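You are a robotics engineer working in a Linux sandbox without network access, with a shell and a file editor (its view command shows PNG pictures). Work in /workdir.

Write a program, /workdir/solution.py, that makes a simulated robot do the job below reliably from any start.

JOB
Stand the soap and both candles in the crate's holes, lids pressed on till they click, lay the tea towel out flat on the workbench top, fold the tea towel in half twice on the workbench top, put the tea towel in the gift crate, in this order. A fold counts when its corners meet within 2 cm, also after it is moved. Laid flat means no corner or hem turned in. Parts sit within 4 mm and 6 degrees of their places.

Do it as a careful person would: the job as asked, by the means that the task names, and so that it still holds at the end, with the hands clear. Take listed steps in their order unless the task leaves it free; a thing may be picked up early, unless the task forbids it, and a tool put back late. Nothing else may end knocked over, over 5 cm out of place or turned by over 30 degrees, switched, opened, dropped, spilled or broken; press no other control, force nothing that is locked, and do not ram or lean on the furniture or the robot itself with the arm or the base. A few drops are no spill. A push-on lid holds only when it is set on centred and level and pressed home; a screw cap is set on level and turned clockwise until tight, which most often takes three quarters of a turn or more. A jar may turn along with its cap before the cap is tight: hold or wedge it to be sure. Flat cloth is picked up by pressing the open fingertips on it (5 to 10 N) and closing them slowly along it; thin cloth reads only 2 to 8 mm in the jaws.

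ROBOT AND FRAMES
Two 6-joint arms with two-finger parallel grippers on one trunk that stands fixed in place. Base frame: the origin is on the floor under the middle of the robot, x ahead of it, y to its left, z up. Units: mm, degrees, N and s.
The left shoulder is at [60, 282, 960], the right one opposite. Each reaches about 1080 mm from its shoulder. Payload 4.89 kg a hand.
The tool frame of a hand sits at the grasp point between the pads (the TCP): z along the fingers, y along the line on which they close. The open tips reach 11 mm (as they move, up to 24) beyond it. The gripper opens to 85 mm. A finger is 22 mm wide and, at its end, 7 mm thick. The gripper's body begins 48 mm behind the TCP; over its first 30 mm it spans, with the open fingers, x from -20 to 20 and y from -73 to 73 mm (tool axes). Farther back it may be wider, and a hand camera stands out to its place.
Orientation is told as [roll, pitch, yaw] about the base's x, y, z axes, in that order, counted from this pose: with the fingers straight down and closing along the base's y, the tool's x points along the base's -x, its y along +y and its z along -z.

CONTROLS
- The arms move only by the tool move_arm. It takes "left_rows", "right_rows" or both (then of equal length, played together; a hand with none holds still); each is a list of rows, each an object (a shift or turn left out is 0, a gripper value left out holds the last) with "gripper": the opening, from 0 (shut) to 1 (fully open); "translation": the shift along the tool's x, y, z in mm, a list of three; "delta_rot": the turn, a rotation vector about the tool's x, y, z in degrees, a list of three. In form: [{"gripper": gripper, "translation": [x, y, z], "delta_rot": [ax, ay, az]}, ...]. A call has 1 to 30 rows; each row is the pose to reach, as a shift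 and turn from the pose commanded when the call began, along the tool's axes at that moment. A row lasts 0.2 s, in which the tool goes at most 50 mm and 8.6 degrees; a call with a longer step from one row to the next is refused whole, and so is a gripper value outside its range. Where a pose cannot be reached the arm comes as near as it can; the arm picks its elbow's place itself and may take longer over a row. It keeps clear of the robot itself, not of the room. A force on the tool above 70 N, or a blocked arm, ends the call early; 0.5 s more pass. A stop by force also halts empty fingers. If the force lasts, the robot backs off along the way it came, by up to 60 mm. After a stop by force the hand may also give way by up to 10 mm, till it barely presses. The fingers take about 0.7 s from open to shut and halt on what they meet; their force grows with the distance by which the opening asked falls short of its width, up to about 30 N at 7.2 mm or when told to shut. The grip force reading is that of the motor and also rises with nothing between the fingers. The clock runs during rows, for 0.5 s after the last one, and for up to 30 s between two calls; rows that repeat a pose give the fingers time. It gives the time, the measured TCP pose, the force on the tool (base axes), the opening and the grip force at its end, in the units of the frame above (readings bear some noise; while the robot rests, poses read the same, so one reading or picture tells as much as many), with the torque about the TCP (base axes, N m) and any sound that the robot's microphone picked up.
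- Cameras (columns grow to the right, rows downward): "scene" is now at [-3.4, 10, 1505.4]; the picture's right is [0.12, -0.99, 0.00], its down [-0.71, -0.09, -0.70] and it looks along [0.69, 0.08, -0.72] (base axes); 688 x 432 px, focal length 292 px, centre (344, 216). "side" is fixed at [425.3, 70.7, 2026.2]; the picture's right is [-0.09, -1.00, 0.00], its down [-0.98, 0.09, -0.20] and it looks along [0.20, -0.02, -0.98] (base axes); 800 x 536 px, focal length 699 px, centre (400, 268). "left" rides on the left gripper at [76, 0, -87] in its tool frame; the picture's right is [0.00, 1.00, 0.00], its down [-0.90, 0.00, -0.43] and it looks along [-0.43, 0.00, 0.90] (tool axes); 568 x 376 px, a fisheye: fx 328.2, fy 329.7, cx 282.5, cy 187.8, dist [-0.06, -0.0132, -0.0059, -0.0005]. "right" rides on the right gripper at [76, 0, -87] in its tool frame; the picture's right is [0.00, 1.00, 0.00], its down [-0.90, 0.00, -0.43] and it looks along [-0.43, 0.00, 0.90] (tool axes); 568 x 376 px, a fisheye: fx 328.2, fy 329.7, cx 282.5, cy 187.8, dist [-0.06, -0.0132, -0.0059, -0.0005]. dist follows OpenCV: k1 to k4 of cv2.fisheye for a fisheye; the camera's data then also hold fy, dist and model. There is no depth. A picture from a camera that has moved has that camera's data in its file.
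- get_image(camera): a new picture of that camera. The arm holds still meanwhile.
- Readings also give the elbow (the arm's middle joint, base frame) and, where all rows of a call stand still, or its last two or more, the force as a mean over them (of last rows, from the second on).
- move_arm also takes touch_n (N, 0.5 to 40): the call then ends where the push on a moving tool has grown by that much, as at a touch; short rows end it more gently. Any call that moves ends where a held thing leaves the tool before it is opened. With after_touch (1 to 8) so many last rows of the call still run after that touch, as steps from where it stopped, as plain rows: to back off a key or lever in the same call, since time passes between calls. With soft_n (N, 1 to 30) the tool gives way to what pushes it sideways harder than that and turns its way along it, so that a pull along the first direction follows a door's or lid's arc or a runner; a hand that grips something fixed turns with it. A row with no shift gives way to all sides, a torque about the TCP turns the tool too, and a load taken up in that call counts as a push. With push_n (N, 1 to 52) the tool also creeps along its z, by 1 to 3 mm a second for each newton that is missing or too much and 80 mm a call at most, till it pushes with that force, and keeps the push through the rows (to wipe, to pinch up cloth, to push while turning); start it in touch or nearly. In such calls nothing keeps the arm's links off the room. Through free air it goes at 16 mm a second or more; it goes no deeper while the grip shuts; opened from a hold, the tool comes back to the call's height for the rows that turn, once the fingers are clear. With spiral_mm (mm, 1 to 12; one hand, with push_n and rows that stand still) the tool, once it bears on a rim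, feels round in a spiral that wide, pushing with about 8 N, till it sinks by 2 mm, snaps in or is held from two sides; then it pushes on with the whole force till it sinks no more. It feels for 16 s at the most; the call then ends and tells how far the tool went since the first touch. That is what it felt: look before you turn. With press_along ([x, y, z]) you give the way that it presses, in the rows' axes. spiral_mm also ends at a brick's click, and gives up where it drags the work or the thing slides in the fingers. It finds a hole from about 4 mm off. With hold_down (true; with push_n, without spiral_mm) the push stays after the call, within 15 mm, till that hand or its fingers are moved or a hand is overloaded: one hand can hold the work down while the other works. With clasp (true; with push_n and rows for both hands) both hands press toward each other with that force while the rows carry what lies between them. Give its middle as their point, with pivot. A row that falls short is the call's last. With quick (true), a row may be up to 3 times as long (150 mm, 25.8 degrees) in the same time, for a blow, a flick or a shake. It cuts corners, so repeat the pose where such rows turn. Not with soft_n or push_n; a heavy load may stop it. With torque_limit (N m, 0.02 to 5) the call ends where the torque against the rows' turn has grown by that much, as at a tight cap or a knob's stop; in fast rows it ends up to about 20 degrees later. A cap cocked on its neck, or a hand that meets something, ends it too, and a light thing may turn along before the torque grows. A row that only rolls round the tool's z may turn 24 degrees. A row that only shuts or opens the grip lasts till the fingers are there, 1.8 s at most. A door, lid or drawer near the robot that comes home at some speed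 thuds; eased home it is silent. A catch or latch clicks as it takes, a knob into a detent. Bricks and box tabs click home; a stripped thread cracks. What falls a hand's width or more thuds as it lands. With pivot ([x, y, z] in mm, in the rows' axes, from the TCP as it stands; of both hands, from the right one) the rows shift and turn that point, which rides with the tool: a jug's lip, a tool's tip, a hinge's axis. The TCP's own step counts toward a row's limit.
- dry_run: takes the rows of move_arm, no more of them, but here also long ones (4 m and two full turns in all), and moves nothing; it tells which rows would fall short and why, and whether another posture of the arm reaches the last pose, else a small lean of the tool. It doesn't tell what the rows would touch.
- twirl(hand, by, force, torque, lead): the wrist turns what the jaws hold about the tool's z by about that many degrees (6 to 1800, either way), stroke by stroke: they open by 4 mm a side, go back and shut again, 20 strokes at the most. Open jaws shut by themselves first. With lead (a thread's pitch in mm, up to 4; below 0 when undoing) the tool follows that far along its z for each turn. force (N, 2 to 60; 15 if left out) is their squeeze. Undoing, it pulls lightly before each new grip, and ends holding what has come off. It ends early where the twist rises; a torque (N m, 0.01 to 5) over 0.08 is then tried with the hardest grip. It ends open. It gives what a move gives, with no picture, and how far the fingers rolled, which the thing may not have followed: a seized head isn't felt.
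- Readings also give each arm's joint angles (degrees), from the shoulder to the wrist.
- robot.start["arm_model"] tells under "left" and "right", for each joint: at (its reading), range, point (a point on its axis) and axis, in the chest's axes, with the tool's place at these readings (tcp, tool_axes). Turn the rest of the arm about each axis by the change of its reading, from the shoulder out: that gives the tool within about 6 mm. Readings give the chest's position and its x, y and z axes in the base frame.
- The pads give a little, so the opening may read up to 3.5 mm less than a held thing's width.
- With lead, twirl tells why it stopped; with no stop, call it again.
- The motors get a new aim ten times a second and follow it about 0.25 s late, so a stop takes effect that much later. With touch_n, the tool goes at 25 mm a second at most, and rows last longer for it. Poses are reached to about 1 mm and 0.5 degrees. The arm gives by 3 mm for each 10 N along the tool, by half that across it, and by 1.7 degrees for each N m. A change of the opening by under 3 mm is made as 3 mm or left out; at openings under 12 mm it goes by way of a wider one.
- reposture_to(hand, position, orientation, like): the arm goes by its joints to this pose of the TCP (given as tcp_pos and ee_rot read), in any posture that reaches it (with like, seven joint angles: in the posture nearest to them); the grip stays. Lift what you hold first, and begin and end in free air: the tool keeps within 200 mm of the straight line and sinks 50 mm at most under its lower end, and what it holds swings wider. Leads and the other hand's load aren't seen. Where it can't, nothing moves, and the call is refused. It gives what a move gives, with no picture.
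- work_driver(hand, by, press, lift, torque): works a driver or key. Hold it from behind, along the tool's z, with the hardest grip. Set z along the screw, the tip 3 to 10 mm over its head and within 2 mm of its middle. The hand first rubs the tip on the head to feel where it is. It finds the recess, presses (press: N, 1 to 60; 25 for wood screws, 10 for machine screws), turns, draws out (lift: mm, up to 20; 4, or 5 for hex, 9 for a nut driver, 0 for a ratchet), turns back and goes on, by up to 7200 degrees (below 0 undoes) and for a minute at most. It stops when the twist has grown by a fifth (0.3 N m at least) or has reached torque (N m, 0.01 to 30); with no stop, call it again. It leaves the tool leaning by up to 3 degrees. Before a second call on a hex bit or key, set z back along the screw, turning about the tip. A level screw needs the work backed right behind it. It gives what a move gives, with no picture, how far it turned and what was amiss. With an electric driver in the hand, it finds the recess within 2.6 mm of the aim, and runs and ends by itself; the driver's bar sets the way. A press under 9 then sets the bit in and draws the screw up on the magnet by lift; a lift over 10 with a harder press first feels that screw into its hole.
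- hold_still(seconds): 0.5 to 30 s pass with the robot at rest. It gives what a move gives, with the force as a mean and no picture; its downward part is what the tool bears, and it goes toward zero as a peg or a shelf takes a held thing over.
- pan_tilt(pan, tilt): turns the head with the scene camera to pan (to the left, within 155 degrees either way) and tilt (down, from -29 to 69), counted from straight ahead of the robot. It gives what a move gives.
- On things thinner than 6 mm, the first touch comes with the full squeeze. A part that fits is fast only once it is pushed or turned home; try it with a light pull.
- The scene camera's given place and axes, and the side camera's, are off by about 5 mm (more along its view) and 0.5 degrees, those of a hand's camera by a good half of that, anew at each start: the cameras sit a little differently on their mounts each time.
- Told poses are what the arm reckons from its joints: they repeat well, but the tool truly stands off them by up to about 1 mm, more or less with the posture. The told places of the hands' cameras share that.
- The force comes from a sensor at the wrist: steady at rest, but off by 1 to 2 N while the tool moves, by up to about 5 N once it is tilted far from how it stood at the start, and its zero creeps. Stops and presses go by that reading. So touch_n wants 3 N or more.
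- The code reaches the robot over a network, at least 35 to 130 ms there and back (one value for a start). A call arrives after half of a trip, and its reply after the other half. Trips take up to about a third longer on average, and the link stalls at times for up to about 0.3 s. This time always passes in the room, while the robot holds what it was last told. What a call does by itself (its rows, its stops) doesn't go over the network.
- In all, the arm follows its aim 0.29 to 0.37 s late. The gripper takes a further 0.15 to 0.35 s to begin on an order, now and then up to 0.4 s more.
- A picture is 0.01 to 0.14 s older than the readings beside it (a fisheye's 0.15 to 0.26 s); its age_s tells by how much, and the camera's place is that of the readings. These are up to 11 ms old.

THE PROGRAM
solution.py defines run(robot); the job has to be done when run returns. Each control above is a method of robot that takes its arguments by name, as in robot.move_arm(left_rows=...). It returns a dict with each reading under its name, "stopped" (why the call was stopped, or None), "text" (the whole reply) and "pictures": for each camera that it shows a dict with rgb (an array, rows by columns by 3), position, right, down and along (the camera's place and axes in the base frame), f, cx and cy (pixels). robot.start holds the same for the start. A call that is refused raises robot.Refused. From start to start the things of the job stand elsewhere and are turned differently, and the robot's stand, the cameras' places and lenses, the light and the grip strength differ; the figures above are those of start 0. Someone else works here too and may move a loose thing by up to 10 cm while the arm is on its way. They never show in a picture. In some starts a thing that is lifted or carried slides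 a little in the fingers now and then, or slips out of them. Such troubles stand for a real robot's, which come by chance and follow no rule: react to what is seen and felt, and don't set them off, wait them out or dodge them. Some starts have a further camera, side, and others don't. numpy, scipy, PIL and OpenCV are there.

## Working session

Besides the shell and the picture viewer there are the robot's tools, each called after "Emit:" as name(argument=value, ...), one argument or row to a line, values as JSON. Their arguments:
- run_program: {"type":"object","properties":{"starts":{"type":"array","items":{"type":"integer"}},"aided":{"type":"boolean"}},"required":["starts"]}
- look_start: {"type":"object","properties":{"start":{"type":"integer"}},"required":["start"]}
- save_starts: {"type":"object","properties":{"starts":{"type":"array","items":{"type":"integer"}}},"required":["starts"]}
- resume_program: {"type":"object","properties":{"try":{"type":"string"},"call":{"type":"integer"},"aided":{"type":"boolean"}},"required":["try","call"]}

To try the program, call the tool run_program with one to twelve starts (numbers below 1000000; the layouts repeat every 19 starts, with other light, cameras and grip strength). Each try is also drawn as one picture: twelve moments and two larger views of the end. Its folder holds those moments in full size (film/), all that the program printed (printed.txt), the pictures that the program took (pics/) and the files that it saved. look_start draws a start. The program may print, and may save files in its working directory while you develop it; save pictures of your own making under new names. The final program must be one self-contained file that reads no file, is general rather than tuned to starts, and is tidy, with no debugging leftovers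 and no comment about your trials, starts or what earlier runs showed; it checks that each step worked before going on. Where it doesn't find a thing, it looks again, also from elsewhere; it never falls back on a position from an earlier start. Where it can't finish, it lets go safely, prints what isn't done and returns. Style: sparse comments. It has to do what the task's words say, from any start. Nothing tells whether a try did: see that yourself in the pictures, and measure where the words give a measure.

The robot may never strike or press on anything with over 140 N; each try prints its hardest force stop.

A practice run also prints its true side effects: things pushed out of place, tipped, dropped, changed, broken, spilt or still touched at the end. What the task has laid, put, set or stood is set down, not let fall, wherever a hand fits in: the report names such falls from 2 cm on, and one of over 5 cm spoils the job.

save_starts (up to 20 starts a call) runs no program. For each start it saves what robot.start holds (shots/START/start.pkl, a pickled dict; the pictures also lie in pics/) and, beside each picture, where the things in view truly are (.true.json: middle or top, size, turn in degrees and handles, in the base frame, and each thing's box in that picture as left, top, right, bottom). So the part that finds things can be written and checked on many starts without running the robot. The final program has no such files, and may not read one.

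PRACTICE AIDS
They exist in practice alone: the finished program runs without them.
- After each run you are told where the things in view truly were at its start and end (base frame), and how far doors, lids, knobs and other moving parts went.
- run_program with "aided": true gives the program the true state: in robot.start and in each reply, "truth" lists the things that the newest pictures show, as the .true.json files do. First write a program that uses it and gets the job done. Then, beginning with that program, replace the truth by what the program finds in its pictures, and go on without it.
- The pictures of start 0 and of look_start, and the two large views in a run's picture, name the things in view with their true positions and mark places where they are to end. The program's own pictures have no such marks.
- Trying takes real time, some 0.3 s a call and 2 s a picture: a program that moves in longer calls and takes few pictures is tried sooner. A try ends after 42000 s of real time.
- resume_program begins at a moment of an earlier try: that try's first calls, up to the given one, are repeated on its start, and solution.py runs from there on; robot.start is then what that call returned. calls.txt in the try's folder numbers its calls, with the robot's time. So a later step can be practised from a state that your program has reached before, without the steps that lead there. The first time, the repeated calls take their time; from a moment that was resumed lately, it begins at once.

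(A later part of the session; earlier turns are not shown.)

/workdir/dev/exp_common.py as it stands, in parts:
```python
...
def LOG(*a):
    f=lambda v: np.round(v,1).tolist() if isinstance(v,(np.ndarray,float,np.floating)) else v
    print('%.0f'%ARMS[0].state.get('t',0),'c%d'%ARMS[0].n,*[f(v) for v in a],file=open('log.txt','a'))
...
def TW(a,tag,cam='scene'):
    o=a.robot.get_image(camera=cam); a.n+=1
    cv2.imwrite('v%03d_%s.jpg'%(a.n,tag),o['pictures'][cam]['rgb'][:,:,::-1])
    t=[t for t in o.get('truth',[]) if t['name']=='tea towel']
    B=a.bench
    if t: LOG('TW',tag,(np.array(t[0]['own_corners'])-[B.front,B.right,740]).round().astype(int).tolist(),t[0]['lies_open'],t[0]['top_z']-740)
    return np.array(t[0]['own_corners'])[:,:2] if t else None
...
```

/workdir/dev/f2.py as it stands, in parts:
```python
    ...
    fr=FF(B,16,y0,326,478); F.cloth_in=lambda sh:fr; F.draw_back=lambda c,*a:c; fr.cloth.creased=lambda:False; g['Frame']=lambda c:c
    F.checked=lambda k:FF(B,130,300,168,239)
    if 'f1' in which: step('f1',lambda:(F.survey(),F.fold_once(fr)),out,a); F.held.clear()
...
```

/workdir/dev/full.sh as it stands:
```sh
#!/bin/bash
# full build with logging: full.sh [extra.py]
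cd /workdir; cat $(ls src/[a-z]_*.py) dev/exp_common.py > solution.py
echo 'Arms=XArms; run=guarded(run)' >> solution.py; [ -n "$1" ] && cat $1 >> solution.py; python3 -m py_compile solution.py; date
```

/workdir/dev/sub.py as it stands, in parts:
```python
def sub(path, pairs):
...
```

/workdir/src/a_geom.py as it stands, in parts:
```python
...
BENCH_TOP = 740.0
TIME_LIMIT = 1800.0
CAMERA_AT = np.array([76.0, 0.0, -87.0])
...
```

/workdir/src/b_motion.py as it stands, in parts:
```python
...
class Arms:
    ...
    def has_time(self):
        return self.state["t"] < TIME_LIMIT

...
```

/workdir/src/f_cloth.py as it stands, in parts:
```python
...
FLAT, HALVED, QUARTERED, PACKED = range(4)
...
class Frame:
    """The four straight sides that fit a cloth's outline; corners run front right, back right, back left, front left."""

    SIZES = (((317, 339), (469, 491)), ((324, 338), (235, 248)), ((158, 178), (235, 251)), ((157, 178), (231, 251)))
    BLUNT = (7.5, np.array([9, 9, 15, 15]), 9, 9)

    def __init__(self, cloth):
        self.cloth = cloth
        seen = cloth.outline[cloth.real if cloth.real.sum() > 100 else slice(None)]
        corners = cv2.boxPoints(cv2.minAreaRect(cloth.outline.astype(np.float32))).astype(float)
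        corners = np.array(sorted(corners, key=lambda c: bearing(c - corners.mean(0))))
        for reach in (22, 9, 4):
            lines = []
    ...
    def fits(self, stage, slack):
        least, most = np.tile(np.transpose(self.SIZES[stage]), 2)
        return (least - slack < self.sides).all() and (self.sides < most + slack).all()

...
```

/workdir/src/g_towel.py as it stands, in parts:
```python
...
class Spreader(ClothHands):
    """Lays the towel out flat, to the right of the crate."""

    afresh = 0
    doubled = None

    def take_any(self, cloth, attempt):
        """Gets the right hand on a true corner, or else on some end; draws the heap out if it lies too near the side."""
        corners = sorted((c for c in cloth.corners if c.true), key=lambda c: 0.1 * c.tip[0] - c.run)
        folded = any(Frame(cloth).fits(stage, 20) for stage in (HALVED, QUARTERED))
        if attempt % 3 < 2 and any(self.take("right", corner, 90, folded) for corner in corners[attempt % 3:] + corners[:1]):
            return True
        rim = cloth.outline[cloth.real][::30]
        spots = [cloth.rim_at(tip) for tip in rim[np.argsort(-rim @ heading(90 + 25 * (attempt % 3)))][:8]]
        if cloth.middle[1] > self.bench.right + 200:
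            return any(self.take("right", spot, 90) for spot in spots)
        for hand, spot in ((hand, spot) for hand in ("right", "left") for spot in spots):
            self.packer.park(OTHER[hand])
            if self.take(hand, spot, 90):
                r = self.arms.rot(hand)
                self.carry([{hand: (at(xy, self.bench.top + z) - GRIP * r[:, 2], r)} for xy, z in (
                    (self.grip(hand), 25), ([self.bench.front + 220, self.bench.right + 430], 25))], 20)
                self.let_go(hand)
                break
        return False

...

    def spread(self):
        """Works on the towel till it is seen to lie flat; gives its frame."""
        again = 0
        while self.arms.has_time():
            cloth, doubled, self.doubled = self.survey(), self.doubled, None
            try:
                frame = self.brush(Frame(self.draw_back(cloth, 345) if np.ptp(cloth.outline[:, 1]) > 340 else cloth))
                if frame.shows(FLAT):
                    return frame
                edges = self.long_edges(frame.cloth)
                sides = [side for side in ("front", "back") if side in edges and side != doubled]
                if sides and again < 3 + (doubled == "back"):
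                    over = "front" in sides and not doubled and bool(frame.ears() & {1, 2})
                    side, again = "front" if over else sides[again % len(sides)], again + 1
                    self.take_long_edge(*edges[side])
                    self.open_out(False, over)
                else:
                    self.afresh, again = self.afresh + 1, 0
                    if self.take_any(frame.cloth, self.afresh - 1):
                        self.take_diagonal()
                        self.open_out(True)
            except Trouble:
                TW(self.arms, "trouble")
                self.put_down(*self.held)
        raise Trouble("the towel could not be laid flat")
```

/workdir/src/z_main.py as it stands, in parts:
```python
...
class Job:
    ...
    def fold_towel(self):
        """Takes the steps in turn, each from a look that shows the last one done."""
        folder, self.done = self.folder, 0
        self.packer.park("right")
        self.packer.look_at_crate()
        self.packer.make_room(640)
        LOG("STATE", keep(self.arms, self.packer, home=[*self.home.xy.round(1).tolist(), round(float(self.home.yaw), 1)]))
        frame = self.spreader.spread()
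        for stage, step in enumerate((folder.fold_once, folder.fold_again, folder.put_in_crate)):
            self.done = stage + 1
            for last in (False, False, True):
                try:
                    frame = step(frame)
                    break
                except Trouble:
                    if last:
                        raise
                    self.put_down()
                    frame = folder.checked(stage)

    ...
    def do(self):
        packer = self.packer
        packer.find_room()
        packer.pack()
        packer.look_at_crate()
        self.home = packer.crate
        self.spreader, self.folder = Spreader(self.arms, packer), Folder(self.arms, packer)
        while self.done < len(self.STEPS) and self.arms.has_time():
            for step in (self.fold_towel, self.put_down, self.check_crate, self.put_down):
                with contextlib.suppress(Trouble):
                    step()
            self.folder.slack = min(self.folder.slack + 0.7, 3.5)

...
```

View /workdir/viz/m.png

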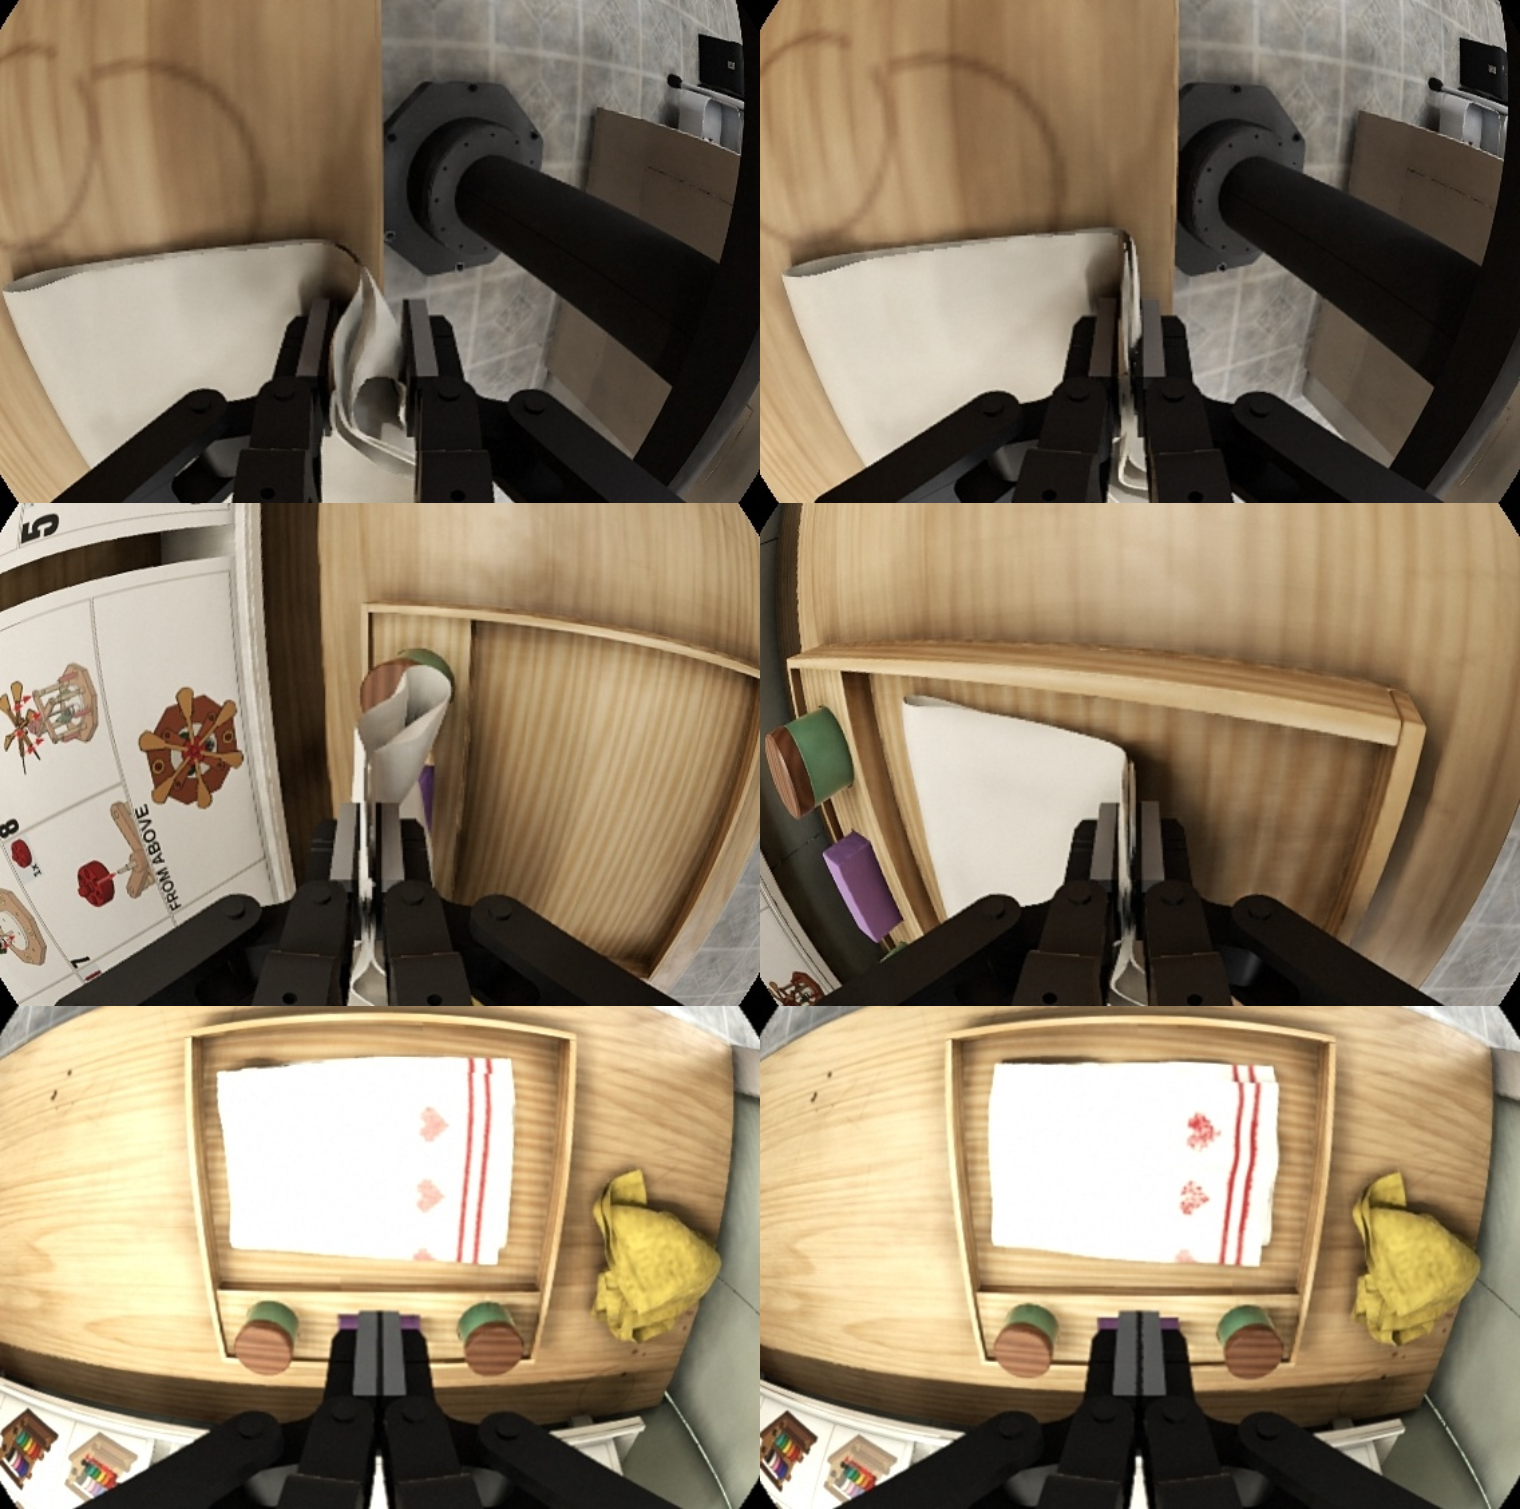

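```bash
cd /workdir/dev; export PYTHONPATH=.:$PYTHONPATH; cat > ed.py <<'EOF'
from sub import sub
sub('../src/f_cloth.py',[
('''    SIZES = (((317, 339), (469, 491)), ((324, 338), (235, 248)), ((158, 178), (235, 251)), ((157, 178), (231, 251)))
''','''    SIZES = (((317, 339), (469, 491)) * 2, ((324, 338), (235, 248)) * 2, ((158, 177), (235, 251)) * 2,
             ((148, 177), (233, 251), (157, 178), (230, 251)))
'''),
('np.tile(np.transpose(self.SIZES[stage]), 2)','np.transpose(self.SIZES[stage])'),
])
sub('../src/g_towel.py',[
('''        folded = any(Frame(cloth).fits(stage, 20) for stage in (HALVED, QUARTERED))
''',''),
('def take_any(self, cloth, attempt):','def take_any(self, cloth, attempt, folded):'),
('def spread(self):','def spread(self, folded):'),
('''                    if self.take_any(frame.cloth, self.afresh - 1):
''','''                    top_layer, folded = folded, False
                    if self.take_any(frame.cloth, self.afresh - 1, top_layer):
'''),
('''        again = 0
        while self.arms.has_time():''','''        again = afresh = 0
        while self.arms.has_time():'''),
('self.afresh, again = self.afresh + 1, 0','afresh, again = afresh + 1, 0'),
('''                    top_layer, folded = folded, False
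                    if self.take_any(frame.cloth, self.afresh - 1, top_layer):
''','''                    if self.take_any(frame.cloth, afresh - 1, folded and afresh == 1):
'''),
('''    afresh = 0
    doubled = None''','''    doubled = None'''),
])
sub('../src/z_main.py',[
('folder, self.done = self.folder, 0','folder, folded, self.done = self.folder, self.done > 0, 0'),
('self.spreader.spread()','self.spreader.spread(folded)'),
('min(self.folder.slack + 0.7, 3.5)','min(self.folder.slack + 0.4, 2.4)'),
])
sub('../src/a_geom.py',[('TIME_LIMIT = 1800.0','TIME_LIMIT = 5400.0')])
EOF
python3 ed.py; cd ..; sed -i 's/^    F.checked=lambda k:FF(B,130,300,168,239)/    F.checked=lambda k:FF(B,130,300,168,239); F.check_layers=lambda n:None/' dev/f2.py; STEPS=trail,edge,f1,f2,turn,crate,out bash dev/par.sh dev/f2.py | cut -c1-200
cat > dev/final.sh <<'EOF'
#!/bin/bash
cd /workdir; cat $(ls src/[a-z]_*.py) | grep -vE '^\s*(LOG|TW)\(' > ${1:-solution.py}; python3 -m py_compile ${1:-solution.py}; python3 -m pyflakes ${1:-solution.py} 2>&1 | head; wc -l ${1:-solution.py}; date
EOF
bash dev/final.sh /tmp/final.py; grep -nE "LOG|TW\(|keep\(|truth|\"side\"" /tmp/final.py
```

```text
 0 568 -530 room 18(0s) trail 29(1s) take 51(0s) trail 29(1s) take 42(0s) survey 78(0s) edge 32(0s) lay 21(1s) f1 22(5s) f2 20(2s) turn 41(0s) crate 18(15s) out 17(1s) home 18(0s) 0 [(180,(-10,10),(24
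 1 518 -380 room 18(1s) trail 20(1s) take 21(0s) trail 27(1s) take 27(1s) survey 11(0s) edge 44(0s) lay 21(1s) f1 20(7s) f2 20(2s) turn 41(0s) crate 18(4s) out 18(1s) home 18(1s) 0 [(0,(10,-10),(36,35
 2 418 -580 room 17(1s) trail 20(1s) take 36(0s) trail 24(1s) take 29(0s) survey 85(0s) edge 21(0s) lay 21(1s) f1 14(6s) f2 20(2s) turn 41(0s) crate 18(2s) out 18(1s) home 17(1s) 0 [(180,(-10,10),(36,
 3 468 -480 room 31(0s) trail 20(1s) take 21(0s) trail 22(1s) take 13(0s) survey 42(0s) edge 22(0s) lay 22(1s) f1 21(7s) f2 20(2s) turn 41(0s) crate 20(2s) out 21(1s) home 31(0s) 0 [(180,(-10,10),(24,
 4 518 -480 room 83(0s) trail 20(1s) take 39(0s) trail 27(1s) take 28(0s) survey 43(0s) edge 28(0s) lay 24(1s) f1 21(5s) f2 20(2s) turn 41(0s) crate 20(15s) out 20(1s) home 21(0s) 0 [(180,(-10,10),(24
 5 518 -480 room 33(1s) trail 20(1s) take 39(0s) trail 27(1s) take 28(0s) survey 42(0s) edge 22(0s) lay 22(1s) f1 21(5s) f2 20(2s) turn 41(0s) crate 20(2s) out 28(1s) home 33(1s) 0 [(180,(-10,10),(24,
 6 418 -430 room 18(0s) trail 20(1s) take 21(0s) trail 22(1s) take 12(0s) survey 17(0s) edge 47(0s) lay 22(1s) f1 21(9s) f2 20(2s) turn 41(0s) crate 18(7s) out 17(1s) home 18(0s) 0 [(0,(10,-10),(24,35
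 7 418 -530 room 18(0s) trail 20(1s) take 21(0s) trail 24(1s) take 15(0s) survey 78(0s) edge 37(0s) lay 22(1s) f1 22(8s) f2 20(2s) turn 41(0s) crate 18(7s) out 17(1s) home 18(0s) 0 [(180,(-10,10),(24,
 8 518 -480 room 17(0s) trail 20(1s) take 39(0s) trail 27(1s) take 28(0s) survey 42(0s) edge 22(0s) lay 22(1s) f1 21(5s) f2 20(2s) turn 41(0s) crate 18(15s) out 17(1s) home 17(0s) 0 [(180,(-10,10),(24
 9 468 -480 room 18(1s) trail 20(1s) take 21(0s) trail 22(1s) take 13(0s) survey 42(0s) edge 22(0s) lay 22(1s) f1 21(7s) f2 20(2s) turn 41(0s) crate 18(2s) out 18(1s) home 18(1s) 0 [(180,(-10,10),(24,
10 418 -480 room 84(0s) trail 20(1s) take 21(0s) trail 24(1s) take 14(0s) survey 42(0s) edge 27(0s) lay 24(1s) f1 24(10s) f2 20(2s) turn 41(0s) crate 20(2s) out 20(1s) home 31(0s) 0 [(0,(10,-10),(28,3
11 468 -380 room 18(0s) trail 20(1s) take 21(0s) trail 27(1s) take 23(0s) survey 7(0s) edge 43(0s) lay 22(1s) f1 17(8s) f2 18(2s) turn 41(0s) crate 18(14s) out 17(1s) home 18(0s) 0 [(0,(10,-10),(24,35
12 418 -480 room 18(0s) trail 20(1s) take 21(0s) trail 23(1s) take 14(0s) survey 42(0s) edge 22(0s) lay 22(1s) f1 24(10s) f2 20(2s) turn 41(0s) crate 18(6s) out 17(1s) home 18(0s) 0 [(0,(10,-10),(28,3
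13 418 -380 room 18(0s) trail 20(1s) take 21(0s) trail 23(1s) take 9(0s) survey 12(0s) edge 42(0s) lay 22(1s) f1 23(9s) f2 16(2s) turn 37(0s) crate 17(2s) out 18(1s) home 18(0s) 0 [(0,(10,-10),(24,35,
14 418 -430 room 18(0s) trail 20(1s) take 21(0s) trail 22(1s) take 12(0s) survey 17(0s) edge 47(0s) lay 22(1s) f1 21(9s) f2 20(2s) turn 41(0s) crate 18(8s) out 17(1s) home 18(0s) 0 [(0,(10,-10),(24,35
15 468 -480 room 18(1s) trail 20(1s) take 21(0s) trail 22(1s) take 13(0s) survey 42(0s) edge 22(0s) lay 22(1s) f1 21(7s) f2 20(2s) turn 41(0s) crate 18(2s) out 18(1s) home 18(1s) 0 [(180,(-10,10),(24,
16 568 -480 room 83(0s) trail 20(1s) take 53(0s) trail 27(1s) take 50(0s) survey 43(0s) edge 28(0s) lay 24(1s) f1 22(5s) f2 20(2s) turn 41(0s) crate 20(2s) out 28(1s) home 31(0s) 0 [(180,(-10,10),(24,
17 468 -530 room 18(0s) trail 20(1s) take 39(0s) trail 24(1s) take 29(0s) survey 78(0s) edge 35(0s) lay 22(1s) f1 23(6s) f2 20(2s) turn 41(0s) crate 18(2s) out 18(1s) home 18(0s) 0 [(180,(-10,10),(24,
18 418 -530 room 52(1s) trail 20(1s) take 21(0s) trail 24(1s) take 15(0s) survey 78(0s) edge 37(0s) lay 22(1s) f1 22(8s) f2 20(2s) turn 41(0s) crate 20(2s) out 18(1s) home 51(1s) 0 [(180,(-10,10),(24,
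python3.13: No module named pyflakes
2441 /tmp/final.py
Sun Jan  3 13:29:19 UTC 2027
```

```bash
cd /workdir; echo 'TIME_LIMIT=2300.0' > /tmp/lim.py; bash dev/full.sh /tmp/lim.py; tail -3 solution.py
```

```text
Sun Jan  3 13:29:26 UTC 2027
    return a,P
Arms=XArms; run=guarded(run)
TIME_LIMIT=2300.0
```

Emit:
run_program(
  starts=[77,79,80,81,82,83,84,85,87,89,90,94],
  aided=true,
)

```text
start 77: the program ran to its end; ended at 688 s after 314 calls; force stops 0; side effects: none; picture: runs/069_start77/film.png
truly, at the start (base frame, mm): green potted candle middle [827.0, 402.0, 770.0], turned -171.0 degrees; green potted candle middle [645.0, 372.0, 770.0], turned -171.0 degrees; purple soap bar middle [732.0, 413.0, 770.0], turned -163.0 degrees; wooden candle lid middle [789.0, 494.0, 756.0], turned -171.0 degrees; wooden candle lid middle [651.0, 471.0, 756.0], turned -171.0 degrees; tea towel middle [760.0, -271.0, 762.0], its own corners [[745.0, -306.0, 741.0], [870.0, -232.0, 741.0], [740.0, -204.0, 763.0], [595.0, -306.0, 741.0]], 19% lying open; workbench top top [748.0, 210.0, 740.0], turned -90.0 degrees; gift crate top [728.0, 433.0, 746.0], turned -171.0 degrees; gift crate middle [734.0, 399.0, 756.0], turned -171.0 degrees; candle pyramid leaflet middle [951.0, 430.0, 991.0], turned -90.0 degrees; ribbon rack leaflet middle [951.0, -10.0, 991.0], turned -90.0 degrees; yellow baby t-shirt middle [778.0, 700.0, 763.0], its own corners (two of the hem, then the upper outer ends) [[834.0, 651.0, 775.0], [682.0, 650.0, 742.0], [764.0, 796.0, 741.0], [853.0, 668.0, 767.0]], the middle of its top edge [845.0, 655.0, 742.0], 25% lying open
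truly, at the end (base frame, mm): green potted candle middle [841.0, 302.0, 770.0], turned -173.0 degrees; green potted candle middle [649.0, 276.0, 770.0], turned -172.0 degrees; purple soap bar middle [744.0, 289.0, 770.0], turned -172.0 degrees; wooden candle lid middle [841.0, 301.0, 798.0], turned -173.0 degrees; wooden candle lid middle [649.0, 276.0, 797.0], turned -173.0 degrees; tea towel middle [725.0, 432.0, 750.0], its own corners [[823.0, 526.0, 749.0], [824.0, 526.0, 756.0], [821.0, 521.0, 747.0], [824.0, 523.0, 748.0]], 26% lying open; workbench top top [748.0, 210.0, 740.0], turned -90.0 degrees; gift crate top [725.0, 434.0, 746.0], turned -173.0 degrees; paint bottle middle [572.0, -536.0, 739.0], turned -163.0 degrees; gift crate middle [730.0, 399.0, 756.0], turned -173.0 degrees

start 79: the program ran to its end; ended at 1794 s after 791 calls; force stops 0; side effects: none; picture: runs/069_start79/film.png
truly, at the start (base frame, mm): green potted candle middle [681.0, 288.0, 770.0], turned -99.0 degrees; green potted candle middle [653.0, 106.0, 770.0], turned -99.0 degrees; purple soap bar middle [640.0, 201.0, 770.0], turned -91.0 degrees; wooden candle lid middle [582.0, 281.0, 756.0], turned -99.0 degrees; wooden candle lid middle [561.0, 142.0, 756.0], turned -99.0 degrees; tea towel middle [733.0, -318.0, 764.0], its own corners [[703.0, -338.0, 741.0], [844.0, -315.0, 741.0], [755.0, -257.0, 764.0], [578.0, -306.0, 741.0]], 18% lying open; workbench top top [698.0, 110.0, 740.0], turned -90.0 degrees; gift crate top [620.0, 204.0, 746.0], turned -99.0 degrees; ribbon rack leaflet middle [901.0, -110.0, 991.0], turned -90.0 degrees; gift crate middle [655.0, 199.0, 756.0], turned -99.0 degrees; candle pyramid leaflet middle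 [901.0, 330.0, 991.0], turned -90.0 degrees
truly, at the end (base frame, mm): green potted candle middle [780.0, 280.0, 770.0], turned -98.0 degrees; green potted candle middle [755.0, 89.0, 770.0], turned -98.0 degrees; purple soap bar middle [767.0, 184.0, 770.0], turned -98.0 degrees; wooden candle lid middle [780.0, 280.0, 797.0], turned -98.0 degrees; wooden candle lid middle [755.0, 89.0, 797.0], turned -98.0 degrees; tea towel middle [626.0, 205.0, 750.0], its own corners [[567.0, 325.0, 747.0], [565.0, 327.0, 748.0], [551.0, 324.0, 753.0], [565.0, 321.0, 758.0]], 26% lying open; workbench top top [698.0, 110.0, 740.0], turned -90.0 degrees; gift crate top [623.0, 204.0, 746.0], turned -97.0 degrees

start 80: the program ran to its end; ended at 1018 s after 435 calls; force stops 0; side effects: none; picture: runs/069_start80/film.png
truly, at the start (base frame, mm): green potted candle middle [699.0, 239.0, 770.0], turned 86.0 degrees; green potted candle middle [710.0, 422.0, 770.0], turned 86.0 degrees; purple soap bar middle [731.0, 329.0, 770.0], turned 94.0 degrees; wooden candle lid middle [797.0, 255.0, 756.0], turned 86.0 degrees; wooden candle lid middle [805.0, 394.0, 756.0], turned 86.0 degrees; tea towel middle [789.0, -335.0, 765.0], its own corners [[757.0, -355.0, 741.0], [900.0, -317.0, 741.0], [785.0, -273.0, 769.0], [633.0, -347.0, 741.0]], 18% lying open; workbench top top [748.0, 110.0, 740.0], turned -90.0 degrees; gift crate top [751.0, 328.0, 746.0], turned 86.0 degrees; candle pyramid leaflet middle [951.0, 330.0, 991.0], turned -90.0 degrees; ribbon rack leaflet middle [951.0, -110.0, 991.0], turned -90.0 degrees; gift crate middle [716.0, 330.0, 756.0], turned 86.0 degrees; yellow baby t-shirt middle [778.0, 600.0, 763.0], its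 own corners (two of the hem, then the upper outer ends) [[834.0, 551.0, 775.0], [682.0, 550.0, 742.0], [764.0, 696.0, 741.0], [853.0, 568.0, 767.0]], the middle of its top edge [845.0, 555.0, 742.0], 25% lying open
truly, at the end (base frame, mm): green potted candle middle [600.0, 238.0, 770.0], turned 87.0 degrees; green potted candle middle [610.0, 433.0, 770.0], turned 86.0 degrees; purple soap bar middle [605.0, 335.0, 770.0], turned 87.0 degrees; wooden candle lid middle [600.0, 238.0, 797.0], turned 87.0 degrees; wooden candle lid middle [610.0, 433.0, 797.0], turned 87.0 degrees; tea towel middle [749.0, 331.0, 749.0], its own corners [[668.0, 442.0, 747.0], [678.0, 442.0, 747.0], [684.0, 438.0, 758.0], [665.0, 438.0, 749.0]], 26% lying open; workbench top top [748.0, 110.0, 740.0], turned -90.0 degrees; gift crate top [750.0, 328.0, 746.0], turned 87.0 degrees; gift crate middle [715.0, 329.0, 756.0], turned 87.0 degrees

start 81: the program ran to its end; ended at 786 s after 349 calls; force stops 0; side effects: none; picture: runs/069_start81/film.png
truly, at the start (base frame, mm): green potted candle middle [796.0, 195.0, 770.0], turned -173.0 degrees; green potted candle middle [613.0, 172.0, 770.0], turned -173.0 degrees; purple soap bar middle [701.0, 211.0, 770.0], turned -165.0 degrees; wooden candle lid middle [762.0, 289.0, 756.0], turned -173.0 degrees; wooden candle lid middle [623.0, 271.0, 756.0], turned -173.0 degrees; tea towel middle [722.0, -316.0, 763.0], its own corners [[709.0, -343.0, 741.0], [834.0, -271.0, 741.0], [691.0, -258.0, 777.0], [585.0, -374.0, 741.0]], 18% lying open; workbench top top [748.0, 110.0, 740.0], turned -90.0 degrees; gift crate top [699.0, 230.0, 746.0], turned -173.0 degrees; ribbon rack leaflet middle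 [951.0, -110.0, 991.0], turned -90.0 degrees; gift crate middle [703.0, 196.0, 756.0], turned -173.0 degrees; candle pyramid leaflet middle [951.0, 330.0, 991.0], turned -90.0 degrees
truly, at the end (base frame, mm): green potted candle middle [812.0, 101.0, 770.0], turned -171.0 degrees; green potted candle middle [620.0, 78.0, 770.0], turned -172.0 degrees; purple soap bar middle [716.0, 89.0, 770.0], turned -173.0 degrees; wooden candle lid middle [812.0, 101.0, 797.0], turned -171.0 degrees; wooden candle lid middle [620.0, 78.0, 797.0], turned -173.0 degrees; tea towel middle [693.0, 237.0, 749.0], its own corners [[800.0, 322.0, 748.0], [802.0, 318.0, 747.0], [797.0, 320.0, 753.0], [799.0, 324.0, 749.0]], 26% lying open; workbench top top [748.0, 110.0, 740.0], turned -90.0 degrees; gift crate top [698.0, 233.0, 746.0], turned -173.0 degrees

start 82: the program ran to its end; ended at 2372 s after 978 calls; force stops 0; side effects: none; picture: runs/069_start82/film.png
truly, at the start (base frame, mm): green potted candle middle [622.0, 235.0, 770.0], turned 91.0 degrees; green potted candle middle [619.0, 419.0, 770.0], turned 91.0 degrees; purple soap bar middle [647.0, 327.0, 770.0], turned 99.0 degrees; wooden candle lid middle [718.0, 258.0, 756.0], turned 91.0 degrees; wooden candle lid middle [716.0, 398.0, 756.0], turned 91.0 degrees; tea towel middle [619.0, -313.0, 764.0], its own corners [[618.0, -351.0, 741.0], [710.0, -240.0, 741.0], [589.0, -252.0, 757.0], [481.0, -411.0, 741.0]], 19% lying open; workbench top top [648.0, 160.0, 740.0], turned -90.0 degrees; gift crate top [667.0, 327.0, 746.0], turned 91.0 degrees; ribbon rack leaflet middle [851.0, -60.0, 991.0], turned -90.0 degrees; gift crate middle [632.0, 327.0, 756.0], turned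 91.0 degrees; candle pyramid leaflet middle [851.0, 380.0, 991.0], turned -90.0 degrees
truly, at the end (base frame, mm): green potted candle middle [524.0, 228.0, 770.0], turned 91.0 degrees; green potted candle middle [522.0, 422.0, 770.0], turned 91.0 degrees; purple soap bar middle [523.0, 325.0, 770.0], turned 91.0 degrees; wooden candle lid middle [524.0, 228.0, 798.0], turned 91.0 degrees; wooden candle lid middle [522.0, 422.0, 797.0], turned 91.0 degrees; tea towel middle [630.0, -165.0, 752.0], its own corners [[599.0, -204.0, 741.0], [672.0, 15.0, 753.0], [423.0, -65.0, 741.0], [632.0, -225.0, 745.0]], 43% lying open; workbench top top [648.0, 160.0, 740.0], turned -90.0 degrees; gift crate top [668.0, 327.0, 746.0], turned 91.0 degrees; gift crate middle [633.0, 327.0, 756.0], turned 91.0 degrees
Not done: lay the towel out flat
Not done: fold the towel once
Not done: fold the towel again
Not done: put the towel in the crate

start 83: the program ran to its end; ended at 2432 s after 995 calls; force stops 0; side effects: none; picture: runs/069_start83/film.png
truly, at the start (base frame, mm): green potted candle middle [622.0, 48.0, 770.0], turned 88.0 degrees; green potted candle middle [628.0, 232.0, 770.0], turned 88.0 degrees; purple soap bar middle [652.0, 139.0, 770.0], turned 96.0 degrees; wooden candle lid middle [719.0, 67.0, 756.0], turned 88.0 degrees; wooden candle lid middle [725.0, 207.0, 756.0], turned 88.0 degrees; tea towel middle [622.0, -367.0, 764.0], its own corners [[595.0, -389.0, 741.0], [739.0, -345.0, 741.0], [620.0, -302.0, 776.0], [466.0, -385.0, 741.0]], 18% lying open; workbench top top [648.0, 60.0, 740.0], turned -90.0 degrees; gift crate top [672.0, 138.0, 746.0], turned 88.0 degrees; candle pyramid leaflet middle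 [851.0, 280.0, 991.0], turned -90.0 degrees; ribbon rack leaflet middle [851.0, -160.0, 991.0], turned -90.0 degrees; gift crate middle [637.0, 140.0, 756.0], turned 88.0 degrees; yellow baby t-shirt middle [678.0, 550.0, 763.0], its own corners (two of the hem, then the upper outer ends) [[734.0, 501.0, 775.0], [582.0, 500.0, 742.0], [664.0, 646.0, 741.0], [753.0, 518.0, 767.0]], the middle of its top edge [745.0, 505.0, 742.0], 25% lying open
truly, at the end (base frame, mm): green potted candle middle [524.0, 44.0, 770.0], turned 90.0 degrees; green potted candle middle [526.0, 238.0, 770.0], turned 90.0 degrees; purple soap bar middle [524.0, 141.0, 770.0], turned 90.0 degrees; wooden candle lid middle [524.0, 44.0, 797.0], turned 89.0 degrees; wooden candle lid middle [526.0, 238.0, 797.0], turned 89.0 degrees; tea towel middle [635.0, -196.0, 744.0], its own corners [[743.0, -16.0, 748.0], [737.0, -420.0, 749.0], [480.0, -427.0, 741.0], [499.0, -13.0, 757.0]], 77% lying open; workbench top top [648.0, 60.0, 740.0], turned -90.0 degrees; gift crate top [670.0, 139.0, 746.0], turned 89.0 degrees
Not done: lay the towel out flat
Not done: fold the towel once
Not done: fold the towel again
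Not done: put the towel in the crate

start 84: the program ran to its end; ended at 2348 s after 1128 calls; force stops 0; side effects: gift towel on the floor; picture: runs/069_start84/film.png
truly, at the start (base frame, mm): green potted candle middle [639.0, 136.0, 770.0], turned 31.0 degrees; green potted candle middle [797.0, 231.0, 770.0], turned 31.0 degrees; purple soap bar middle [732.0, 160.0, 770.0], turned 39.0 degrees; wooden candle lid middle [708.0, 64.0, 756.0], turned 31.0 degrees; wooden candle lid middle [828.0, 136.0, 756.0], turned 31.0 degrees; tea towel middle [735.0, -319.0, 765.0], its own corners [[729.0, -353.0, 741.0], [817.0, -233.0, 741.0], [690.0, -274.0, 768.0], [615.0, -427.0, 741.0]], 19% lying open; workbench top top [747.0, 110.0, 740.0], turned -90.0 degrees; gift crate top [742.0, 143.0, 746.0], turned 31.0 degrees; candle pyramid leaflet middle [951.0, 330.0, 991.0], turned -90.0 degrees; gift crate middle [724.0, 173.0, 756.0], turned 31.0 degrees; ribbon rack leaflet middle [951.0, -110.0, 991.0], turned -90.0 degrees
truly, at the end (base frame, mm): green potted candle middle [583.0, 220.0, 770.0], turned 31.0 degrees; green potted candle middle [750.0, 319.0, 770.0], turned 31.0 degrees; purple soap bar middle [667.0, 270.0, 770.0], turned 31.0 degrees; wooden candle lid middle [583.0, 220.0, 797.0], turned 31.0 degrees; wooden candle lid middle [750.0, 319.0, 797.0], turned 31.0 degrees; tea towel middle [525.0, -71.0, 13.0], its own corners [[347.0, -150.0, 1.0], [544.0, -213.0, 19.0], [557.0, -112.0, 17.0], [495.0, 109.0, 14.0]], 35% lying open; workbench top top [747.0, 110.0, 740.0], turned -90.0 degrees; gift crate top [741.0, 144.0, 746.0], turned 31.0 degrees
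Not done: lay the towel out flat
Not done: fold the towel once
Not done: fold the towel again
Not done: put the towel in the crate

start 85: the program ran to its end; ended at 2360 s after 1044 calls; force stops 3, the hardest at 88 N; side effects: none; picture: runs/069_start85/film.png
truly, at the start (base frame, mm): green potted candle middle [596.0, 252.0, 770.0], turned -5.0 degrees; green potted candle middle [780.0, 236.0, 770.0], turned -5.0 degrees; purple soap bar middle [686.0, 217.0, 770.0], turned 3.0 degrees; wooden candle lid middle [610.0, 154.0, 756.0], turned -5.0 degrees; wooden candle lid middle [749.0, 141.0, 756.0], turned -5.0 degrees; tea towel middle [669.0, -345.0, 764.0], its own corners [[650.0, -375.0, 741.0], [758.0, -276.0, 741.0], [639.0, -283.0, 761.0], [532.0, -429.0, 741.0]], 18% lying open; workbench top top [697.0, 110.0, 740.0], turned -90.0 degrees; gift crate top [684.0, 197.0, 746.0], turned -5.0 degrees; ribbon rack leaflet middle [901.0, -110.0, 991.0], turned -90.0 degrees; gift crate middle [687.0, 232.0, 756.0], turned -5.0 degrees; candle pyramid leaflet middle [901.0, 330.0, 991.0], turned -90.0 degrees
truly, at the end (base frame, mm): green potted candle middle [600.0, 351.0, 770.0], turned -4.0 degrees; green potted candle middle [794.0, 340.0, 770.0], turned -4.0 degrees; purple soap bar middle [697.0, 346.0, 770.0], turned -3.0 degrees; wooden candle lid middle [600.0, 351.0, 797.0], turned -3.0 degrees; wooden candle lid middle [794.0, 340.0, 797.0], turned -4.0 degrees; tea towel middle [561.0, -137.0, 734.0], its own corners [[462.0, -366.0, 678.0], [471.0, 90.0, 681.0], [710.0, 81.0, 756.0], [712.0, -372.0, 741.0]], 80% lying open; workbench top top [697.0, 110.0, 740.0], turned -90.0 degrees; gift crate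 top [688.0, 201.0, 746.0], turned -3.0 degrees
Not done: lay the towel out flat
Not done: fold the towel once
Not done: fold the towel again
Not done: put the towel in the crate

start 87: the program ran to its end; ended at 2522 s after 1018 calls; force stops 0; side effects: none; picture: runs/069_start87/film.png
truly, at the start (base frame, mm): green potted candle middle [662.0, 321.0, 770.0], turned 78.0 degrees; green potted candle middle [701.0, 501.0, 770.0], turned 78.0 degrees; purple soap bar middle [708.0, 406.0, 770.0], turned 86.0 degrees; wooden candle lid middle [761.0, 322.0, 756.0], turned 78.0 degrees; wooden candle lid middle [791.0, 459.0, 756.0], turned 78.0 degrees; tea towel middle [721.0, -302.0, 763.0], its own corners [[704.0, -325.0, 741.0], [829.0, -252.0, 741.0], [686.0, -243.0, 775.0], [571.0, -351.0, 741.0]], 19% lying open; workbench top top [698.0, 210.0, 740.0], turned -90.0 degrees; gift crate top [727.0, 401.0, 746.0], turned 78.0 degrees; candle pyramid leaflet middle [901.0, 430.0, 991.0], turned -90.0 degrees; ribbon rack leaflet middle [901.0, -10.0, 991.0], turned -90.0 degrees; gift crate middle [693.0, 409.0, 756.0], turned 78.0 degrees; yellow baby t-shirt middle [728.0, 700.0, 763.0], its own corners (two of the hem, then the upper outer ends) [[784.0, 651.0, 775.0], [632.0, 650.0, 742.0], [714.0, 796.0, 741.0], [803.0, 668.0, 767.0]], the middle of its top edge [795.0, 655.0, 742.0], 25% lying open
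truly, at the end (base frame, mm): green potted candle middle [562.0, 333.0, 770.0], turned 80.0 degrees; green potted candle middle [599.0, 524.0, 770.0], turned 94.0 degrees; purple soap bar middle [580.0, 429.0, 770.0], turned 79.0 degrees; wooden candle lid middle [562.0, 333.0, 797.0], turned 81.0 degrees; wooden candle lid middle [599.0, 524.0, 798.0], turned 82.0 degrees; tea towel middle [698.0, 1.0, 745.0], its own corners [[773.0, -117.0, 741.0], [763.0, -105.0, 751.0], [762.0, -113.0, 741.0], [760.0, -115.0, 742.0]], 26% lying open; workbench top top [698.0, 210.0, 740.0], turned -90.0 degrees; gift crate top [723.0, 401.0, 746.0], turned 79.0 degrees; gift crate middle [689.0, 408.0, 756.0], turned 79.0 degrees; paint bottle middle [522.0, -536.0, 739.0], turned -163.0 degrees
Not done: fold the towel again
Not done: put the towel in the crate

start 89: the program ran to its end; ended at 2516 s after 995 calls; force stops 0; side effects: none; picture: runs/069_start89/film.png
truly, at the start (base frame, mm): green potted candle middle [668.0, 474.0, 770.0], turned -90.0 degrees; green potted candle middle [668.0, 290.0, 770.0], turned -90.0 degrees; purple soap bar middle [641.0, 382.0, 770.0], turned -82.0 degrees; wooden candle lid middle [571.0, 452.0, 756.0], turned -90.0 degrees; wooden candle lid middle [571.0, 312.0, 756.0], turned -90.0 degrees; tea towel middle [602.0, -181.0, 763.0], its own corners [[572.0, -201.0, 741.0], [717.0, -156.0, 741.0], [585.0, -120.0, 777.0], [432.0, -201.0, 741.0]], 19% lying open; workbench top top [648.0, 210.0, 740.0], turned -90.0 degrees; gift crate top [621.0, 382.0, 746.0], turned -90.0 degrees; ribbon rack leaflet middle [851.0, -10.0, 991.0], turned -90.0 degrees; candle pyramid leaflet middle [851.0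, 430.0, 991.0], turned -90.0 degrees; yellow baby t-shirt middle [678.0, 700.0, 763.0], its own corners (two of the hem, then the upper outer ends) [[734.0, 651.0, 775.0], [582.0, 650.0, 742.0], [664.0, 796.0, 741.0], [753.0, 668.0, 767.0]], the middle of its top edge [745.0, 655.0, 742.0], 25% lying open; gift crate middle [656.0, 382.0, 756.0], turned -90.0 degrees
truly, at the end (base frame, mm): green potted candle middle [768.0, 482.0, 770.0], turned -90.0 degrees; green potted candle middle [770.0, 287.0, 770.0], turned -89.0 degrees; purple soap bar middle [769.0, 385.0, 770.0], turned -89.0 degrees; wooden candle lid middle [768.0, 482.0, 797.0], turned -89.0 degrees; wooden candle lid middle [770.0, 287.0, 797.0], turned -89.0 degrees; tea towel middle [507.0, -21.0, 751.0], its own corners [[482.0, 197.0, 741.0], [476.0, -262.0, 741.0], [625.0, -182.0, 741.0], [485.0, 181.0, 742.0]], 29% lying open; workbench top top [648.0, 210.0, 740.0], turned -90.0 degrees; gift crate top [623.0, 383.0, 746.0], turned -89.0 degrees; thread spool middle [489.0, -576.0, 935.0], turned -179.0 degrees; paint bottle middle [472.0, -536.0, 739.0], turned -163.0 degrees
Not done: lay the towel out flat
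Not done: fold the towel once
Not done: fold the towel again
Not done: put the towel in the crate

start 90: the program ran to its end; ended at 2345 s after 1005 calls; force stops 0; side effects: gift towel on the floor; picture: runs/069_start90/film.png
truly, at the start (base frame, mm): green potted candle middle [626.0, 171.0, 770.0], turned 86.0 degrees; green potted candle middle [638.0, 355.0, 770.0], turned 86.0 degrees; purple soap bar middle [659.0, 261.0, 770.0], turned 94.0 degrees; wooden candle lid middle [724.0, 186.0, 756.0], turned 86.0 degrees; wooden candle lid middle [734.0, 326.0, 756.0], turned 86.0 degrees; tea towel middle [684.0, -299.0, 765.0], its own corners [[678.0, -331.0, 741.0], [769.0, -223.0, 741.0], [653.0, -237.0, 763.0], [548.0, -382.0, 741.0]], 18% lying open; workbench top top [647.0, 160.0, 740.0], turned -90.0 degrees; gift crate top [679.0, 260.0, 746.0], turned 86.0 degrees; candle pyramid leaflet middle [851.0, 380.0, 991.0], turned -90.0 degrees; ribbon rack leaflet middle [851.0, -60.0, 991.0], turned -90.0 degrees; yellow baby t-shirt middle [678.0, 650.0, 763.0], its own corners (two of the hem, then the upper outer ends) [[734.0, 602.0, 775.0], [582.0, 600.0, 742.0], [664.0, 746.0, 741.0], [753.0, 619.0, 767.0]], the middle of its top edge [744.0, 605.0, 742.0], 25% lying open; gift crate middle [644.0, 262.0, 756.0], turned 86.0 degrees
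truly, at the end (base frame, mm): green potted candle middle [527.0, 174.0, 770.0], turned 86.0 degrees; green potted candle middle [540.0, 367.0, 770.0], turned 85.0 degrees; purple soap bar middle [533.0, 269.0, 770.0], turned 86.0 degrees; wooden candle lid middle [527.0, 174.0, 797.0], turned 86.0 degrees; wooden candle lid middle [540.0, 367.0, 797.0], turned 85.0 degrees; tea towel middle [389.0, 44.0, 19.0], its own corners [[247.0, 17.0, 55.0], [405.0, -46.0, 1.0], [451.0, 26.0, 13.0], [362.0, 146.0, 25.0]], 22% lying open; workbench top top [647.0, 160.0, 740.0], turned -90.0 degrees; gift crate top [678.0, 260.0, 746.0], turned 86.0 degrees
Not done: lay the towel out flat
Not done: fold the towel once
Not done: fold the towel again
Not done: put the towel in the crate

start 94: the program ran to its end; ended at 1812 s after 793 calls; force stops 0; side effects: none; picture: runs/069_start94/film.png
truly, at the start (base frame, mm): green potted candle middle [490.0, 226.0, 770.0], turned 4.0 degrees; green potted candle middle [674.0, 239.0, 770.0], turned 4.0 degrees; purple soap bar middle [584.0, 206.0, 770.0], turned 12.0 degrees; wooden candle lid middle [519.0, 131.0, 756.0], turned 4.0 degrees; wooden candle lid middle [659.0, 141.0, 756.0], turned 4.0 degrees; tea towel middle [714.0, -427.0, 764.0], its own corners [[699.0, -454.0, 741.0], [810.0, -360.0, 741.0], [671.0, -374.0, 777.0], [566.0, -495.0, 741.0]], 19% lying open; workbench top top [648.0, 60.0, 740.0], turned -90.0 degrees; gift crate top [586.0, 186.0, 746.0], turned 4.0 degrees; ribbon rack leaflet middle [851.0, -160.0, 991.0], turned -90.0 degrees; candle pyramid leaflet middle [851.0, 280.0, 991.0], turned -90.0 degrees; gift crate middle [583.0, 221.0, 756.0], turned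 4.0 degrees
truly, at the end (base frame, mm): green potted candle middle [481.0, 322.0, 770.0], turned 4.0 degrees; green potted candle middle [674.0, 338.0, 770.0], turned 4.0 degrees; purple soap bar middle [577.0, 330.0, 770.0], turned 5.0 degrees; wooden candle lid middle [481.0, 322.0, 797.0], turned 5.0 degrees; wooden candle lid middle [674.0, 338.0, 797.0], turned 5.0 degrees; tea towel middle [588.0, 187.0, 749.0], its own corners [[486.0, 105.0, 755.0], [487.0, 91.0, 753.0], [489.0, 94.0, 750.0], [482.0, 104.0, 747.0]], 27% lying open; workbench top top [648.0, 60.0, 740.0], turned -90.0 degrees; gift crate top [589.0, 185.0, 746.0], turned 5.0 degrees; gift crate middle [586.0, 220.0, 756.0], turned 5.0 degrees
```

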